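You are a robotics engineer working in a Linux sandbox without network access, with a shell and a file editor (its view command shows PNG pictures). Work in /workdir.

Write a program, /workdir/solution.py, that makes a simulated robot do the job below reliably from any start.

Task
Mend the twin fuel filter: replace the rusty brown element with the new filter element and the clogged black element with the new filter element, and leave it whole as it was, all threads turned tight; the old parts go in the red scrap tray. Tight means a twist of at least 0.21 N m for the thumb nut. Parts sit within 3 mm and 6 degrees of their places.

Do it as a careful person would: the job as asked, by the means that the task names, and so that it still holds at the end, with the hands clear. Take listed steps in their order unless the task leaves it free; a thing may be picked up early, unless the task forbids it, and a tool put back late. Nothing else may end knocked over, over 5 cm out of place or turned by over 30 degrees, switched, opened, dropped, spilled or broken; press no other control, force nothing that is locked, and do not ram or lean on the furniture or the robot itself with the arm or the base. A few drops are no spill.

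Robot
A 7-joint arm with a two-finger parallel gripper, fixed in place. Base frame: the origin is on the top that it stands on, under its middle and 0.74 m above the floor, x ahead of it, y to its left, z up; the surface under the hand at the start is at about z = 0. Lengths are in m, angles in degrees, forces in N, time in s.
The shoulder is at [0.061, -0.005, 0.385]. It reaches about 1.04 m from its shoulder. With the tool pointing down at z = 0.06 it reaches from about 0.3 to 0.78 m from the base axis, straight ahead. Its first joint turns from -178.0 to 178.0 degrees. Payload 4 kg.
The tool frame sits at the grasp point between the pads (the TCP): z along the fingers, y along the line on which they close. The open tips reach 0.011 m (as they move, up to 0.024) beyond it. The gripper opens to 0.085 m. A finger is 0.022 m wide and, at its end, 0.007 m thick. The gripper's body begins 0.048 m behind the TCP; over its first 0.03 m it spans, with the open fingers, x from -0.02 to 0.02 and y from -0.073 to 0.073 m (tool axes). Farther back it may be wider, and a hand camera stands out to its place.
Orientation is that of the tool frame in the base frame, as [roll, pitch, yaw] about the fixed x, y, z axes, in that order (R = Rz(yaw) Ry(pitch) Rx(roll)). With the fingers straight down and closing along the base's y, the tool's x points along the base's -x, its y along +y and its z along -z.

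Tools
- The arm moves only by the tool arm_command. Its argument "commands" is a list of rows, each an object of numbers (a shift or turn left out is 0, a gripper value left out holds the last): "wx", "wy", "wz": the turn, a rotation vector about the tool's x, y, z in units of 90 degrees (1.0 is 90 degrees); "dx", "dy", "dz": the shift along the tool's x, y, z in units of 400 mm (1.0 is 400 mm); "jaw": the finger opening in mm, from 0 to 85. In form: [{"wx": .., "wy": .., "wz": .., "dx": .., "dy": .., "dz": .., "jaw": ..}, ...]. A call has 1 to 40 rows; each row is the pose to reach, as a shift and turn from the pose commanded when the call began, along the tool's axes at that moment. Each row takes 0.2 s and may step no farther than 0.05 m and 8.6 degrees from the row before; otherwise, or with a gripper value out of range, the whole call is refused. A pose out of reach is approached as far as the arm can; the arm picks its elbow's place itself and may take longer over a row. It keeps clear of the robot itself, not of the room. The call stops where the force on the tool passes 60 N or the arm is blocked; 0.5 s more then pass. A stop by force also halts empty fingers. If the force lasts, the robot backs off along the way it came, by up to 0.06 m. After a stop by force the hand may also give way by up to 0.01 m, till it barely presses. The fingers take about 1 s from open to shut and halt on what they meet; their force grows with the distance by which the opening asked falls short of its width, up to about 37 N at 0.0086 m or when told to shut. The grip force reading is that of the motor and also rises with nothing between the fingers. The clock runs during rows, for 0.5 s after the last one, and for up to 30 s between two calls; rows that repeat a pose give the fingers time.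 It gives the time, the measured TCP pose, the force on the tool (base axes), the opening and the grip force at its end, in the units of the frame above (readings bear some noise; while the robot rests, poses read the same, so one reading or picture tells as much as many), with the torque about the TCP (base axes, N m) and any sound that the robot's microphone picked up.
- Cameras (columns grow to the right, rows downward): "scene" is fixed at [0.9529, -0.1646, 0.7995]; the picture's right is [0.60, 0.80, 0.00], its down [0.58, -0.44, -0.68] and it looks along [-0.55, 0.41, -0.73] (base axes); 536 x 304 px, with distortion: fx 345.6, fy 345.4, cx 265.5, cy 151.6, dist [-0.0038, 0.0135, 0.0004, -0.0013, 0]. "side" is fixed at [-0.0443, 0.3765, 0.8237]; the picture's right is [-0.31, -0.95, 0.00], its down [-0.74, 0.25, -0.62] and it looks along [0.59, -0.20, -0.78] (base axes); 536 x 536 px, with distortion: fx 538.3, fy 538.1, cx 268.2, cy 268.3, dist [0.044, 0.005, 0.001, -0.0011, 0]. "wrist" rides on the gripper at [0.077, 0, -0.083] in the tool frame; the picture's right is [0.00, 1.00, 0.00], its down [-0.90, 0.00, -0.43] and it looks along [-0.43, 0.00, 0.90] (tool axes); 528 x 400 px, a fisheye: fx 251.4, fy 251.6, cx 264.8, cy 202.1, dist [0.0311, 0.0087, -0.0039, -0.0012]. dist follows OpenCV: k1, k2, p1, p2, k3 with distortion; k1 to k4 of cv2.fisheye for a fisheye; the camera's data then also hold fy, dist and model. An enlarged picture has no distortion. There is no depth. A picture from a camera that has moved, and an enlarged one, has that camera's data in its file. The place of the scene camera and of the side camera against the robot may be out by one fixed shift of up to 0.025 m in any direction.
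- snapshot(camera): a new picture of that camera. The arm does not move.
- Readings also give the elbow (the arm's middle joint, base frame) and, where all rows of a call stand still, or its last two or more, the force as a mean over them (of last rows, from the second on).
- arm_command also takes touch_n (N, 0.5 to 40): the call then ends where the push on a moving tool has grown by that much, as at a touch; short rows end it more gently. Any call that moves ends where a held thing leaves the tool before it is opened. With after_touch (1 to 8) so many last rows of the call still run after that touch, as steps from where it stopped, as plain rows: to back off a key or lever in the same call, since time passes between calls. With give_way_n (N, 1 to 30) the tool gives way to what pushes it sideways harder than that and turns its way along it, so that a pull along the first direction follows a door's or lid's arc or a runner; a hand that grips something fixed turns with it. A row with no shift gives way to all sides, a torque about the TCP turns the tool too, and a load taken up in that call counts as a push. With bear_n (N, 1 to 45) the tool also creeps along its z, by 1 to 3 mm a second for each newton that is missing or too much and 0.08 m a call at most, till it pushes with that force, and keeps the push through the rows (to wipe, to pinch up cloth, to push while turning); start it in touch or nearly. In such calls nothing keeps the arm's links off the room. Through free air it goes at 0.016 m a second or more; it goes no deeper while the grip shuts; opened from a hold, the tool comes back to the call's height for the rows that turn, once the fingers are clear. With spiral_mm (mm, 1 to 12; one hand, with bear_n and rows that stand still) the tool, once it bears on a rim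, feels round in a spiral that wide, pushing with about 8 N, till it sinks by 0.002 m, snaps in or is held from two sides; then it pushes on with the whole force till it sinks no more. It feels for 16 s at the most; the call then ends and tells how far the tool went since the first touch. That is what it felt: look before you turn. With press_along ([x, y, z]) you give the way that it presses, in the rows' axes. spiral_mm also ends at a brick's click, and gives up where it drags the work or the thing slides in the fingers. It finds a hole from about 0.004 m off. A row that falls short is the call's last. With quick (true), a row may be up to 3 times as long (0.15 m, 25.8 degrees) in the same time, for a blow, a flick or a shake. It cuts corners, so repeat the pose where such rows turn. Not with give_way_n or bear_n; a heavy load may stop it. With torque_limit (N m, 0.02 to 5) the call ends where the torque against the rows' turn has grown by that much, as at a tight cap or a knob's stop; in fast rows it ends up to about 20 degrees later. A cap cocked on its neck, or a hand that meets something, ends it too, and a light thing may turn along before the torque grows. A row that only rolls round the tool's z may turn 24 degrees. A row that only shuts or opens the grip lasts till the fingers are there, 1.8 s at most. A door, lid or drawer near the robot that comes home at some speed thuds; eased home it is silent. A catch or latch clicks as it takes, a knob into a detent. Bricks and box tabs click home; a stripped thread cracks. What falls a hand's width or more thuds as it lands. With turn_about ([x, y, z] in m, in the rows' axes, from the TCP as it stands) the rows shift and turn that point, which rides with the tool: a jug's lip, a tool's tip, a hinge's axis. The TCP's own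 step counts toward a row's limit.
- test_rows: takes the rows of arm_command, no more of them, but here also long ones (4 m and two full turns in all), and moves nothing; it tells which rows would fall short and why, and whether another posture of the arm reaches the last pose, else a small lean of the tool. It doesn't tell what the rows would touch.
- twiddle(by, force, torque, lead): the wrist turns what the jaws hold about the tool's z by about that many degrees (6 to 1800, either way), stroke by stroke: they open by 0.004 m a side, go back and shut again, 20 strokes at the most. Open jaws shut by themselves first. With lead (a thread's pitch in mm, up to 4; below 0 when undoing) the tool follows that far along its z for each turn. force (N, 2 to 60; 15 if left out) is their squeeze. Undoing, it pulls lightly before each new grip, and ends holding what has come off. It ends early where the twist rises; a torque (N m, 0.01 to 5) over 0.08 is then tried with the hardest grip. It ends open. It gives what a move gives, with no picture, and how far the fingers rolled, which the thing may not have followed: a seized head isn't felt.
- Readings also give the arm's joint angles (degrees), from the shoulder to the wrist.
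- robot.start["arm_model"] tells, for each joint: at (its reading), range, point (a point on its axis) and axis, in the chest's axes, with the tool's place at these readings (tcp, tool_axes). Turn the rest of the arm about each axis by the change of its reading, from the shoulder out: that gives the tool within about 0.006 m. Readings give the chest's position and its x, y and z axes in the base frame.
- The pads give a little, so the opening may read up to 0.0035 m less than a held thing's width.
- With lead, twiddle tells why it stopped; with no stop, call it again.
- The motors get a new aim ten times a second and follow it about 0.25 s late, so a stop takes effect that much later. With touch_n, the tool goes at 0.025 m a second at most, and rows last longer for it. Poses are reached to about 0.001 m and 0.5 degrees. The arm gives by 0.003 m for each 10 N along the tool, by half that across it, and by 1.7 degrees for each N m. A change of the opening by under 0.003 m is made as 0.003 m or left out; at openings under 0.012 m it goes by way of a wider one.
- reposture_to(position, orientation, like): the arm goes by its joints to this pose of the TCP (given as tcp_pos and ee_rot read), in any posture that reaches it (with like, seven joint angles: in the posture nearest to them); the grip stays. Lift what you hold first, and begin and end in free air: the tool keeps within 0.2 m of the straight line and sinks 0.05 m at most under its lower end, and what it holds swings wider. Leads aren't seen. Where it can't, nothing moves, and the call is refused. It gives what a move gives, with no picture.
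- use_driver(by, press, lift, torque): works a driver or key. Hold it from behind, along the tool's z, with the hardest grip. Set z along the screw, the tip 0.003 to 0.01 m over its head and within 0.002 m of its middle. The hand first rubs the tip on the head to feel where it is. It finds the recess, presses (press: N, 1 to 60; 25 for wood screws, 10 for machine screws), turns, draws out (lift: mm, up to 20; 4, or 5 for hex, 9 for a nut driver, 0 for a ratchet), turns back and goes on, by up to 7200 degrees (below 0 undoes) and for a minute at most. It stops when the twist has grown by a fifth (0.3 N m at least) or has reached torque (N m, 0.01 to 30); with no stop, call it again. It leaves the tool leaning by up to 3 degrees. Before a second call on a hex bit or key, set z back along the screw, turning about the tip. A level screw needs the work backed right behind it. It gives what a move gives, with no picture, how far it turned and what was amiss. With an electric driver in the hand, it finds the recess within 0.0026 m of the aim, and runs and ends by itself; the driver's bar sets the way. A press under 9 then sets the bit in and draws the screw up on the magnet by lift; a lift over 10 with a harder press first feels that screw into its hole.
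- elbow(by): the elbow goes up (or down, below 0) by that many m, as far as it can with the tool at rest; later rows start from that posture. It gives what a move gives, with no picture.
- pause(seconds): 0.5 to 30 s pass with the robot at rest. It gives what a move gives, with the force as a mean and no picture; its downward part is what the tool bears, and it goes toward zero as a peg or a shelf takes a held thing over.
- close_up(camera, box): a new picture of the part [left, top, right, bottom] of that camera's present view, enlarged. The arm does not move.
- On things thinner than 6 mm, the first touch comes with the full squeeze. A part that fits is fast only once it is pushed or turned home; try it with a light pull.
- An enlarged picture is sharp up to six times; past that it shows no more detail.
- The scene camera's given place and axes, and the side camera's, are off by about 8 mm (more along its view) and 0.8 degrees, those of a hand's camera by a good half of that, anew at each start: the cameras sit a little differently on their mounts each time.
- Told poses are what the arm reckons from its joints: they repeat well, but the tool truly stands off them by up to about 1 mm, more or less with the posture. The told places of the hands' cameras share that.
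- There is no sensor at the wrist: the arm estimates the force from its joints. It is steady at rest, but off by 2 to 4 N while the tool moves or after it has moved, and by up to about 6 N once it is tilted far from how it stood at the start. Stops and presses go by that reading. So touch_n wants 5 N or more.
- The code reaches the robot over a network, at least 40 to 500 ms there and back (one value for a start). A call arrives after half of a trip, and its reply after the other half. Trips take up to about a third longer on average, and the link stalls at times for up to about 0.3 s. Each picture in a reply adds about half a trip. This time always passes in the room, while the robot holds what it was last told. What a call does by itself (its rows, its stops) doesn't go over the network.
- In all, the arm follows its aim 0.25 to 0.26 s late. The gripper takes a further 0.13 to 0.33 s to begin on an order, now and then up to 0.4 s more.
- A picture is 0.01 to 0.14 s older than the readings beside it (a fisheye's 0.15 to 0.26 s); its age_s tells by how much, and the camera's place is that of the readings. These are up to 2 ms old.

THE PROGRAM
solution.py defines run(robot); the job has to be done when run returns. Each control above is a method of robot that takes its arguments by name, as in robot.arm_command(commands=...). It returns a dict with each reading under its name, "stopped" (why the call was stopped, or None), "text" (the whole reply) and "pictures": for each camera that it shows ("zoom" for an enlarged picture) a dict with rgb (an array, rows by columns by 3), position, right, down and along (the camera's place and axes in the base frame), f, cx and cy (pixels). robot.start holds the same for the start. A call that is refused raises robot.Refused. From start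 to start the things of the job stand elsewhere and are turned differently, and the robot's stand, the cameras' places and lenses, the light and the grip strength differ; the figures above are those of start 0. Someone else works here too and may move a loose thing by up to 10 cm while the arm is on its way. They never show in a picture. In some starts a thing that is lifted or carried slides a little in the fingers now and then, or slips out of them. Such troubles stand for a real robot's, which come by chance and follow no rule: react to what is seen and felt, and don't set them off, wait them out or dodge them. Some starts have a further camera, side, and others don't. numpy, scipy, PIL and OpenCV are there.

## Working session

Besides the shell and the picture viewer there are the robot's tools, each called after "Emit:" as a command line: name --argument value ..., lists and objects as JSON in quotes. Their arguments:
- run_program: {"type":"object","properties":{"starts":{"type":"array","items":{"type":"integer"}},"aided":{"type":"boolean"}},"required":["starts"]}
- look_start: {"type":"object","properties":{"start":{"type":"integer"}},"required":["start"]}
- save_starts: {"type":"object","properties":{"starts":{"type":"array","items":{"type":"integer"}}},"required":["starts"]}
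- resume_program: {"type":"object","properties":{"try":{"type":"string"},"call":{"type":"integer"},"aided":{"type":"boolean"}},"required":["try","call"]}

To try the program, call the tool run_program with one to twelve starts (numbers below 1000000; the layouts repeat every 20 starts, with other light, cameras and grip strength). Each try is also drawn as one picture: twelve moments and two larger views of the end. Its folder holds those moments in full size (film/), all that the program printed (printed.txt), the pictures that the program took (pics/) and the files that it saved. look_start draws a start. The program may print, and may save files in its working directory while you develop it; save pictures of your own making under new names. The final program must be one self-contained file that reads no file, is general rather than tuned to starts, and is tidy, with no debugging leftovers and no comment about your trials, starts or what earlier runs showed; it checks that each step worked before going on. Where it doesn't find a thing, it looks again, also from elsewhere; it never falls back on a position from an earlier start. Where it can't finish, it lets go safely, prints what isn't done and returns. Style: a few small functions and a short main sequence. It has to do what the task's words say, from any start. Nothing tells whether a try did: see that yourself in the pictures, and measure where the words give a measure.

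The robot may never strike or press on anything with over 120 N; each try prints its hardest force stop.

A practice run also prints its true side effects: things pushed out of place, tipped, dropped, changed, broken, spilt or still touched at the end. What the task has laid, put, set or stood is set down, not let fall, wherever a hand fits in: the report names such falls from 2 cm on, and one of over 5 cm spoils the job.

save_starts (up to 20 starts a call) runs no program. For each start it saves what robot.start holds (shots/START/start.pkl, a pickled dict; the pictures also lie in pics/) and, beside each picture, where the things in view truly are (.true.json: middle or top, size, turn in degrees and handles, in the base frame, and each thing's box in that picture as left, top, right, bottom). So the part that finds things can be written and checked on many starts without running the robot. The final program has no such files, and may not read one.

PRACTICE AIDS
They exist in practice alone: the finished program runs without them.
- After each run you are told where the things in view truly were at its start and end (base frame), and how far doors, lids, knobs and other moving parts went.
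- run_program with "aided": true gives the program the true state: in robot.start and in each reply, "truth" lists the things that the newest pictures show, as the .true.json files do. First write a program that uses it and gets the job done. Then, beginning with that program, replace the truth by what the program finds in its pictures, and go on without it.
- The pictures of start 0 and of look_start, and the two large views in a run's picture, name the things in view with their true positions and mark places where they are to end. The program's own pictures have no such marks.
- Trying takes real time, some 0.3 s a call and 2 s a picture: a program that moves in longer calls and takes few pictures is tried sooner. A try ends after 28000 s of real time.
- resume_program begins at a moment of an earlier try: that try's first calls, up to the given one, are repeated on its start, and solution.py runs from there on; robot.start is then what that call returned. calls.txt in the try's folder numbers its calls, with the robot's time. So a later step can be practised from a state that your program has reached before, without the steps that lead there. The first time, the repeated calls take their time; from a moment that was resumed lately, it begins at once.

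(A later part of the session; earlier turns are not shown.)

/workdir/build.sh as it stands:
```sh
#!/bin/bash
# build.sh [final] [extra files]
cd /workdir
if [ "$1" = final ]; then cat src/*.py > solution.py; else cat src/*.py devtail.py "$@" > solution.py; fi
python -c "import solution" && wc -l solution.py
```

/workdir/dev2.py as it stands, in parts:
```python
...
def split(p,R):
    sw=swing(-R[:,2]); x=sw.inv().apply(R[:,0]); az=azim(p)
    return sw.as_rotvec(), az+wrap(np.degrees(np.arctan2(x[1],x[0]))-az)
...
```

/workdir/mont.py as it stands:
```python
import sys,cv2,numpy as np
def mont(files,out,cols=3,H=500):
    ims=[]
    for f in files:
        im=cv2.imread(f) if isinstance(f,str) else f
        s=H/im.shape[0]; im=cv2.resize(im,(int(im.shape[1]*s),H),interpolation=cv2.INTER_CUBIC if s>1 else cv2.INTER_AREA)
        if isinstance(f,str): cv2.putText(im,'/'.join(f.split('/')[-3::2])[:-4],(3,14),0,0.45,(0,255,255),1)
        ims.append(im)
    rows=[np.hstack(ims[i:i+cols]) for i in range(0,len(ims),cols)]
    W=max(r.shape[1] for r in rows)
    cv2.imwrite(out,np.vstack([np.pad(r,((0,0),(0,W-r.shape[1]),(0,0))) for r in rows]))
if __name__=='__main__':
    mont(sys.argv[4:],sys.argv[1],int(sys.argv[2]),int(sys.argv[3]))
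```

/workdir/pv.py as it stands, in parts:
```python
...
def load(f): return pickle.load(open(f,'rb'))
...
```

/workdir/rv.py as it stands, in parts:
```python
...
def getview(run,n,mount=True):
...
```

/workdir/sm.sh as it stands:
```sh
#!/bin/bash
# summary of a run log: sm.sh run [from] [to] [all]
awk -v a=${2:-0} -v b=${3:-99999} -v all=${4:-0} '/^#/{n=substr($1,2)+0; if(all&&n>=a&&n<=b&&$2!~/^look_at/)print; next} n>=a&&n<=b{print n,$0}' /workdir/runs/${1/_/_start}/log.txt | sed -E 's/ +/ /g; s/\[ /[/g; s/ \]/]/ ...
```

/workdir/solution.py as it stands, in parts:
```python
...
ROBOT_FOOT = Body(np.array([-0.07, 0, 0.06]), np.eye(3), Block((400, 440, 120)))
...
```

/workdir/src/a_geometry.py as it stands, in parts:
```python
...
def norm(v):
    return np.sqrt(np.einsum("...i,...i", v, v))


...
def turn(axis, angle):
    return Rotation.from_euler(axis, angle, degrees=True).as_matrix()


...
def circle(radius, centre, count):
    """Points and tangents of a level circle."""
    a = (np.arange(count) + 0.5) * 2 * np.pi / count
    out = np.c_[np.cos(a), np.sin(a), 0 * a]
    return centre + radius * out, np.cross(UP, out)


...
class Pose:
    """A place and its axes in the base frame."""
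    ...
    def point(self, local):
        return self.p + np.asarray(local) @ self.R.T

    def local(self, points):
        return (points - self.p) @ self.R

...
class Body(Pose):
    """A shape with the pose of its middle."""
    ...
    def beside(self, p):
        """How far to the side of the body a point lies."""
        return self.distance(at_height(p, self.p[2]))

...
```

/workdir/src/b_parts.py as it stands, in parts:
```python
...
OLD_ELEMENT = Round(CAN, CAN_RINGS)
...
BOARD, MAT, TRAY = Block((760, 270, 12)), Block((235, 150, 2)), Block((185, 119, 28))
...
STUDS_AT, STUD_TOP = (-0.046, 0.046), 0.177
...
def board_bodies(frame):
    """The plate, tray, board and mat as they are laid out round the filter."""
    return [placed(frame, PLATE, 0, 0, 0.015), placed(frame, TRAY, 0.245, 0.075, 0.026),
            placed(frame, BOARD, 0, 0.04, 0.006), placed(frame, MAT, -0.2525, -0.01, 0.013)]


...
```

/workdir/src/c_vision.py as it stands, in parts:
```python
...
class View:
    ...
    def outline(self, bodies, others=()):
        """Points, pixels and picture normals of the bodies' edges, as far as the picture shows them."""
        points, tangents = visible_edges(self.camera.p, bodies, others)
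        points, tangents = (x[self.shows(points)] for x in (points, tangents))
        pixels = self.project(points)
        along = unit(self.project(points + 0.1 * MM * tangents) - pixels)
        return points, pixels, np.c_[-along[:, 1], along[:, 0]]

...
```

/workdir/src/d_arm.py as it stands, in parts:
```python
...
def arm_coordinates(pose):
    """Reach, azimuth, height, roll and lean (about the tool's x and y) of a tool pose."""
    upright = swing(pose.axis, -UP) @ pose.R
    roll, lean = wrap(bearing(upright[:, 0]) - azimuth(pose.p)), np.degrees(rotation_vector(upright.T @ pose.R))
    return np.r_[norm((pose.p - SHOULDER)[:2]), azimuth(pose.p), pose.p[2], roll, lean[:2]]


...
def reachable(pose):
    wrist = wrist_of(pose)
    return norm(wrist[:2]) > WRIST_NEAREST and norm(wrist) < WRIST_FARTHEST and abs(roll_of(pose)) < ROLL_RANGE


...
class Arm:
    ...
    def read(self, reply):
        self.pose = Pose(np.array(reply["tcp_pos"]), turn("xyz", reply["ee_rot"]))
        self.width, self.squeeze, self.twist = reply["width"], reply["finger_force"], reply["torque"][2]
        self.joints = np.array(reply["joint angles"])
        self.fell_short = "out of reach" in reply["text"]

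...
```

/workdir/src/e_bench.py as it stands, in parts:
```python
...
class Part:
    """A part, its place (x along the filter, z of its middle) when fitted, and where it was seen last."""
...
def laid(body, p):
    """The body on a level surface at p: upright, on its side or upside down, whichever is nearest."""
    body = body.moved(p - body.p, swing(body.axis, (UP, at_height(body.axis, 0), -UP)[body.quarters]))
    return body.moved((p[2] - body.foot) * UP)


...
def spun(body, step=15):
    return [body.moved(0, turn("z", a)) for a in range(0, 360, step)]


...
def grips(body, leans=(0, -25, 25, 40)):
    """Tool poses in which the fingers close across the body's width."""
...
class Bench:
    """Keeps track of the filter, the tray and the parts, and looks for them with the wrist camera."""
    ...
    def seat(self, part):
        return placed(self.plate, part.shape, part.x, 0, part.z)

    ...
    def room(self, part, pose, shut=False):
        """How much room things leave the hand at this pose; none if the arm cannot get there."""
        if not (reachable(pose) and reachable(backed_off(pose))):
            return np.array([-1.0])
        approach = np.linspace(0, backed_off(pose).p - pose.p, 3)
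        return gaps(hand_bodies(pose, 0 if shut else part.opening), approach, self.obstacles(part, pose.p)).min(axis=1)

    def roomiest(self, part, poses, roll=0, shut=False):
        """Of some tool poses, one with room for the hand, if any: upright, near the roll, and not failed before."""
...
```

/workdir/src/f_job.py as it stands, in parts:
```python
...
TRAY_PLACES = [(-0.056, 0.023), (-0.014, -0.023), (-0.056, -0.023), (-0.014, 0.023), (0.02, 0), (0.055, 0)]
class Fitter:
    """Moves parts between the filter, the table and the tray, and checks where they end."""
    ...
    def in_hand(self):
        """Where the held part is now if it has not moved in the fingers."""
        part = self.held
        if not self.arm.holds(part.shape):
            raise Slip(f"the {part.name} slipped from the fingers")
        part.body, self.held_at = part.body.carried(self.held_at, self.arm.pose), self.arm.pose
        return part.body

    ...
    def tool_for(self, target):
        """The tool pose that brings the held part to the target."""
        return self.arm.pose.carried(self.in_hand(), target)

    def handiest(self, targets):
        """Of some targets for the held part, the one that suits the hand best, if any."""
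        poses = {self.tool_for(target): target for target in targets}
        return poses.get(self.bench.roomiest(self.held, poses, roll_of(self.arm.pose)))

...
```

```bash
cd /workdir && wc -l solution.py src/*.py; grep -c "ROBOT_FOOT\|def bear\|def confirm\|def carry" solution.py; ls -la src src_bak_c src_bak_d | head -40; grep -n "nof = " devtail.py | cut -c1-140; for d in runs/*; do n=$(ls $d | wc -l); [ $n -gt 0 ] && echo -n "${d#runs/}:$n "; done; echo; cat ed.py; md5sum solution.py
```

```text
  1355 solution.py
   222 src/a_geometry.py
    64 src/b_parts.py
   210 src/c_vision.py
   188 src/d_arm.py
   305 src/e_bench.py
   366 src/f_job.py
  2710 total
6
src:
total 80
drwxr-xr-x  2 agent agent  4096 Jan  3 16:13 .
drwxr-xr-x 13 agent agent  4096 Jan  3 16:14 ..
-rw-r--r--  1 agent agent  7324 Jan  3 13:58 a_geometry.py
-rw-r--r--  1 agent agent  3256 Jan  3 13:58 b_parts.py
-rw-r--r--  1 agent agent 11357 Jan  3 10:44 c_vision.py
-rw-r--r--  1 agent agent  8416 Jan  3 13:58 d_arm.py
-rw-r--r--  1 agent agent 15707 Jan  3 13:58 e_bench.py
-rw-r--r--  1 agent agent 17242 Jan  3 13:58 f_job.py

src_bak_c:
total 8
drwxr-xr-x  2 agent agent 4096 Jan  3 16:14 .
drwxr-xr-x 13 agent agent 4096 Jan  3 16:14 ..

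src_bak_d:
total 8
drwxr-xr-x  2 agent agent 4096 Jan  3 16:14 .
drwxr-xr-x 13 agent agent 4096 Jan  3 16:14 ..
44:    nof = lambda x: (([k for k, v in globals().items() if v is x.shape] + ["ROBOT_FOOT.shape"])[0], x.p, x.R)
002_start0:4 003_start0:4 004_start0:4 005_start1:17 005_start2:17 005_start3:15 005_start6:17 005_start8:15 005_start9:17 006_start0:59 006_start10:55 006_start11:51 006_start12:55 006_start13:57 006_start14:53 006_start15:55 006_start16:55 006_start17:53 006_start4:53 006_start5:53 006_start7:36 007_start10:25 007_start11:25 007_start14:25 007_start4:25 007_start7:25 008_start12:7 008_start16:7 008_start3:7 008_start8:7 009_start12:32 009_start16:32 009_start3:40 009_start8:32 010_start0:22 010_start10:22 010_start12:22 010_start16:22 010_start3:22 010_start8:22 011_start3:441 012_start0:643 012_start10:594 012_start12:593 012_start16:470 012_start4:557 012_start8:323 013_start21:349 013_start22:266 013_start25:1196 013_start28:213 014_start18:766 014_start19:641 014_start21:1117 014_start22:417 014_start23:750 014_start25:246 014_start28:385 014_start29:1483 014_start31:570 014_start33:675 014_start36:499 014_start37:473 015_start37:4 016_start28:4 017_start21:4 018_start23:4 
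def sub(p,a,b,new):
    p=P.get(p,p); s=open(p).read(); i=s.index(a); j=s.index(b,i) if b else len(s)
    open(p,'w').write(s[:i]+new+s[j:])
def rep(p,a,b):
    p=P.get(p,p); s=open(p).read(); assert a in s,(p,a); open(p,'w').write(s.replace(a,b))
import glob
P={f.split('/')[-1][0]:f for f in glob.glob('/workdir/src/*.py')}
200e6f6afd1785b54e2868b6d6177bd6  solution.py
```

```bash
cd /workdir && cp solution.py solution_023.py && find runs -name '[cr][0-9][0-9][0-9][0-9].pkl' -delete; du -sh runs
cat > ev.sh <<'EOF'
#!/bin/bash
# events per run of a batch
for d in /workdir/runs/$1_start*; do echo -n "${d##*start}: "; awk '/^#/{n=$1; last=$2} /^==/{step=$2"-"$NF; if($2=="search"&&n!="#0"&&prev!~/find_spare/)printf "S%s ",n; if($2=="turn_over")printf "TURN%s ",n; if($2!="search")prev=step} /^!!/{m=$0; sub(/^!! /,"",m); sub(/Slip (a part|the) /,"",m); sub(/ from the fingers/,"",m); printf "[%s %s %s: %s] ",n,prev,last,substr(m,1,45)} /== draw_out/{printf "DRAW%s ",n} /REFUSED|Traceback/{printf "%s ",substr($0,1,40)} /spiral_mm/{printf "spiral%s ",n} /^#.*face<travel/{if(n!="")printf "face "}' $d/log.txt; echo; done
EOF
chmod +x ev.sh sm.sh build.sh; ./build.sh
```

```text
659M	runs
1431 solution.py
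```

Emit:
run_program --starts '[113,105,53,62,65,68]' --aided true

```text
start 113: the program ran to its end; ended at 1054 s after 515 calls; force stops 0; side effects: none; picture: runs/024_start113/film.png
truly, at the start (base frame, m): clamp bar middle [0.484, -0.124, 0.155], turned -45.0 degrees; new filter element middle [0.399, 0.081, 0.043], turned 41.0 degrees; filter bowl middle [0.452, -0.091, 0.134], turned -45.0 degrees; new filter element middle [0.347, -0.036, 0.044], turned -108.0 degrees; filter bowl middle [0.517, -0.156, 0.133], turned -45.0 degrees; thumb nut middle [0.452, -0.091, 0.167], turned -45.0 degrees; thumb nut middle [0.517, -0.156, 0.167], turned -45.0 degrees; rusty brown element middle [0.452, -0.091, 0.094], turned -45.0 degrees; clogged black element middle [0.517, -0.156, 0.094], turned -45.0 degrees; scrap top [0.711, -0.244, 0.016], turned -45.0 degrees; twin filter head middle [0.484, -0.124, 0.095], turned -45.0 degrees; filter board middle [0.513, -0.096, 0.007], turned -45.0 degrees
truly, at the end (base frame, m): clamp bar middle [0.483, -0.125, 0.155], turned -45.0 degrees; new filter element middle [0.517, -0.158, 0.094], turned -34.0 degrees; filter bowl middle [0.451, -0.091, 0.133], turned -45.0 degrees; new filter element middle [0.451, -0.091, 0.094], turned -92.0 degrees; filter bowl middle [0.517, -0.157, 0.133], turned -46.0 degrees; thumb nut middle [0.451, -0.092, 0.167], turned 14.0 degrees; thumb nut middle [0.516, -0.157, 0.167], turned 25.0 degrees; rusty brown element middle [0.686, -0.188, 0.046], turned 30.0 degrees; clogged black element middle [0.68, -0.245, 0.046], turned 0.0 degrees; scrap top [0.711, -0.244, 0.016], turned -45.0 degrees; red scrap tray middle [0.711, -0.244, 0.026],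 turned -45.0 degrees; twin filter head middle [0.484, -0.124, 0.095], turned -45.0 degrees; filter board middle [0.513, -0.096, 0.007], turned -45.0 degrees

start 105: the program ran to its end; ended at 1022 s after 517 calls; force stops 0; side effects: none; picture: runs/024_start105/film.png
truly, at the start (base frame, m): clamp bar middle [0.484, -0.124, 0.155], turned -45.0 degrees; new filter element middle [0.491, 0.108, 0.042], turned 171.0 degrees; filter bowl middle [0.452, -0.091, 0.134], turned -45.0 degrees; new filter element middle [0.552, -0.017, 0.042], turned 88.0 degrees; filter bowl middle [0.517, -0.156, 0.134], turned -45.0 degrees; thumb nut middle [0.452, -0.091, 0.167], turned -45.0 degrees; thumb nut middle [0.517, -0.156, 0.167], turned -45.0 degrees; rusty brown element middle [0.452, -0.091, 0.094], turned -45.0 degrees; clogged black element middle [0.517, -0.156, 0.094], turned -45.0 degrees; scrap top [0.711, -0.244, 0.016], turned -45.0 degrees; twin filter head middle [0.484, -0.124, 0.095], turned -45.0 degrees; filter board middle [0.513, -0.095, 0.007], turned -45.0 degrees
truly, at the end (base frame, m): clamp bar middle [0.483, -0.123, 0.155], turned -45.0 degrees; new filter element middle [0.516, -0.157, 0.094], turned 156.0 degrees; filter bowl middle [0.45, -0.091, 0.133], turned -47.0 degrees; new filter element middle [0.451, -0.092, 0.094], turned -167.0 degrees; filter bowl middle [0.515, -0.156, 0.133], turned -46.0 degrees; thumb nut middle [0.451, -0.092, 0.167], turned 25.0 degrees; thumb nut middle [0.516, -0.157, 0.167], turned 65.0 degrees; rusty brown element middle [0.682, -0.182, 0.046], turned 29.0 degrees; clogged black element middle [0.68, -0.246, 0.046], turned -75.0 degrees; scrap top [0.71, -0.244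, 0.016], turned -45.0 degrees; red scrap tray middle [0.71, -0.244, 0.026], turned -45.0 degrees; twin filter head middle [0.484, -0.124, 0.095], turned -45.0 degrees; filter board middle [0.512, -0.096, 0.007], turned -45.0 degrees; leaflet middle [0.743, 0.112, 0.133], turned -45.0 degrees

start 53: the program ran to its end; ended at 971 s after 506 calls; force stops 0; side effects: none; picture: runs/024_start53/film.png
truly, at the start (base frame, m): clamp bar middle [0.484, -0.124, 0.155], turned -45.0 degrees; new filter element middle [0.399, 0.081, 0.043], turned 41.0 degrees; filter bowl middle [0.452, -0.091, 0.134], turned -45.0 degrees; new filter element middle [0.347, -0.036, 0.044], turned -108.0 degrees; filter bowl middle [0.517, -0.156, 0.133], turned -45.0 degrees; thumb nut middle [0.452, -0.091, 0.167], turned -45.0 degrees; thumb nut middle [0.517, -0.156, 0.167], turned -45.0 degrees; rusty brown element middle [0.452, -0.091, 0.094], turned -45.0 degrees; clogged black element middle [0.517, -0.156, 0.094], turned -45.0 degrees; scrap top [0.711, -0.244, 0.016], turned -45.0 degrees; twin filter head middle [0.484, -0.124, 0.095], turned -45.0 degrees; filter board middle [0.513, -0.095, 0.007], turned -45.0 degrees; leaflet middle [0.644, 0.148, 0.133], turned -48.0 degrees
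truly, at the end (base frame, m): clamp bar middle [0.484, -0.124, 0.155], turned -45.0 degrees; new filter element middle [0.516, -0.157, 0.094], turned -34.0 degrees; filter bowl middle [0.452, -0.091, 0.133], turned -62.0 degrees; new filter element middle [0.451, -0.092, 0.094], turned -93.0 degrees; filter bowl middle [0.516, -0.157, 0.133], turned -46.0 degrees; thumb nut middle [0.452, -0.092, 0.167], turned -6.0 degrees; thumb nut middle [0.517, -0.157, 0.167], turned 7.0 degrees; rusty brown element middle [0.689, -0.188, 0.046], turned 30.0 degrees; clogged black element middle [0.68, -0.245, 0.046], turned -15.0 degrees; scrap top [0.711, -0.244, 0.016], turned -45.0 degrees; red scrap tray middle [0.711, -0.244, 0.026], turned -45.0 degrees; twin filter head middle [0.484, -0.124, 0.095], turned -45.0 degrees; filter board middle [0.513, -0.096, 0.007], turned -45.0 degrees

start 62: the program ran to its end; ended at 1031 s after 519 calls; force stops 0; side effects: none; picture: runs/024_start62/film.png
truly, at the start (base frame, m): clamp bar middle [0.484, -0.124, 0.155], turned -45.0 degrees; new filter element middle [0.315, 0.18, 0.042], turned 132.0 degrees; filter bowl middle [0.452, -0.091, 0.134], turned -45.0 degrees; new filter element middle [0.449, 0.108, 0.042], turned -57.0 degrees; filter bowl middle [0.517, -0.156, 0.134], turned -45.0 degrees; thumb nut middle [0.452, -0.091, 0.167], turned -45.0 degrees; thumb nut middle [0.517, -0.156, 0.167], turned -45.0 degrees; rusty brown element middle [0.452, -0.091, 0.094], turned -45.0 degrees; clogged black element middle [0.517, -0.156, 0.094], turned -45.0 degrees; scrap top [0.711, -0.244, 0.016], turned -45.0 degrees; leaflet middle [0.759, 0.127, 0.133], turned -44.0 degrees
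truly, at the end (base frame, m): clamp bar middle [0.484, -0.124, 0.155], turned -45.0 degrees; new filter element middle [0.517, -0.156, 0.094], turned 131.0 degrees; filter bowl middle [0.452, -0.091, 0.133], turned -46.0 degrees; new filter element middle [0.452, -0.091, 0.094], turned 3.0 degrees; filter bowl middle [0.517, -0.156, 0.133], turned -45.0 degrees; thumb nut middle [0.452, -0.092, 0.167], turned 12.0 degrees; thumb nut middle [0.517, -0.157, 0.167], turned 43.0 degrees; rusty brown element middle [0.682, -0.183, 0.046], turned 30.0 degrees; clogged black element middle [0.679, -0.245, 0.046], turned 0.0 degrees; scrap top [0.711, -0.244, 0.016], turned -45.0 degrees; red scrap tray middle [0.711, -0.244, 0.026], turned -45.0 degrees; twin filter head middle [0.485, -0.124, 0.095], turned -45.0 degrees; filter board middle [0.513, -0.096, 0.007], turned -45.0 degrees; leaflet middle [0.759, 0.127, 0.133], turned -44.0 degrees

start 65: the program ran to its end; ended at 1066 s after 565 calls; force stops 0; side effects: none; picture: runs/024_start65/film.png
truly, at the start (base frame, m): clamp bar middle [0.484, -0.124, 0.155], turned -45.0 degrees; new filter element middle [0.491, 0.108, 0.042], turned 171.0 degrees; filter bowl middle [0.452, -0.091, 0.134], turned -45.0 degrees; new filter element middle [0.552, -0.017, 0.042], turned 88.0 degrees; filter bowl middle [0.517, -0.156, 0.134], turned -45.0 degrees; thumb nut middle [0.452, -0.091, 0.167], turned -45.0 degrees; thumb nut middle [0.517, -0.156, 0.167], turned -45.0 degrees; rusty brown element middle [0.452, -0.091, 0.094], turned -45.0 degrees; clogged black element middle [0.517, -0.156, 0.094], turned -45.0 degrees; scrap top [0.711, -0.244, 0.016], turned -45.0 degrees
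truly, at the end (base frame, m): clamp bar middle [0.485, -0.123, 0.155], turned -45.0 degrees; new filter element middle [0.518, -0.156, 0.094], turned 156.0 degrees; filter bowl middle [0.452, -0.091, 0.133], turned -46.0 degrees; new filter element middle [0.452, -0.092, 0.094], turned 56.0 degrees; filter bowl middle [0.518, -0.156, 0.133], turned -46.0 degrees; thumb nut middle [0.452, -0.091, 0.167], turned 19.0 degrees; thumb nut middle [0.517, -0.156, 0.167], turned 178.0 degrees; rusty brown element middle [0.689, -0.188, 0.046], turned 30.0 degrees; clogged black element middle [0.684, -0.249, 0.046], turned -90.0 degrees; red scrap tray middle [0.711, -0.244, 0.026], turned -45.0 degrees; twin filter head middle [0.485, -0.124, 0.095], turned -45.0 degrees; filter board middle [0.513, -0.095, 0.007], turned -45.0 degrees; leaflet middle [0.743, 0.112, 0.133], turned -45.0 degrees

start 68: the program ran to its end; ended at 1023 s after 501 calls; force stops 0; side effects: none; picture: runs/024_start68/film.png
truly, at the start (base frame, m): clamp bar middle [0.484, -0.124, 0.155], turned -45.0 degrees; new filter element middle [0.33, 0.035, 0.044], turned -52.0 degrees; filter bowl middle [0.452, -0.091, 0.134], turned -45.0 degrees; new filter element middle [0.377, 0.252, 0.038], turned 146.0 degrees; filter bowl middle [0.517, -0.156, 0.134], turned -45.0 degrees; thumb nut middle [0.452, -0.091, 0.167], turned -45.0 degrees; thumb nut middle [0.517, -0.156, 0.167], turned -45.0 degrees; rusty brown element middle [0.452, -0.091, 0.094], turned -45.0 degrees; clogged black element middle [0.517, -0.156, 0.094], turned -45.0 degrees; scrap top [0.711, -0.244, 0.016], turned -45.0 degrees; twin filter head middle [0.484, -0.124, 0.095], turned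 -45.0 degrees; filter board middle [0.513, -0.096, 0.007], turned -45.0 degrees
truly, at the end (base frame, m): clamp bar middle [0.483, -0.125, 0.155], turned -45.0 degrees; new filter element middle [0.451, -0.093, 0.094], turned -37.0 degrees; filter bowl middle [0.452, -0.093, 0.133], turned -45.0 degrees; new filter element middle [0.517, -0.158, 0.094], turned -177.0 degrees; filter bowl middle [0.517, -0.158, 0.133], turned -45.0 degrees; thumb nut middle [0.452, -0.093, 0.167], turned 17.0 degrees; thumb nut middle [0.516, -0.158, 0.167], turned 69.0 degrees; rusty brown element middle [0.688, -0.188, 0.046], turned 30.0 degrees; clogged black element middle [0.684, -0.251, 0.046], turned -90.0 degrees; scrap top [0.711, -0.244, 0.016], turned -45.0 degrees; red scrap tray middle [0.711, -0.244, 0.026], turned -45.0 degrees; leaflet middle [0.768, 0.013, 0.133], turned -45.0 degrees; twin filter head middle [0.484, -0.126, 0.095], turned -45.0 degrees; filter board middle [0.513, -0.096, 0.007], turned -45.0 degrees
```

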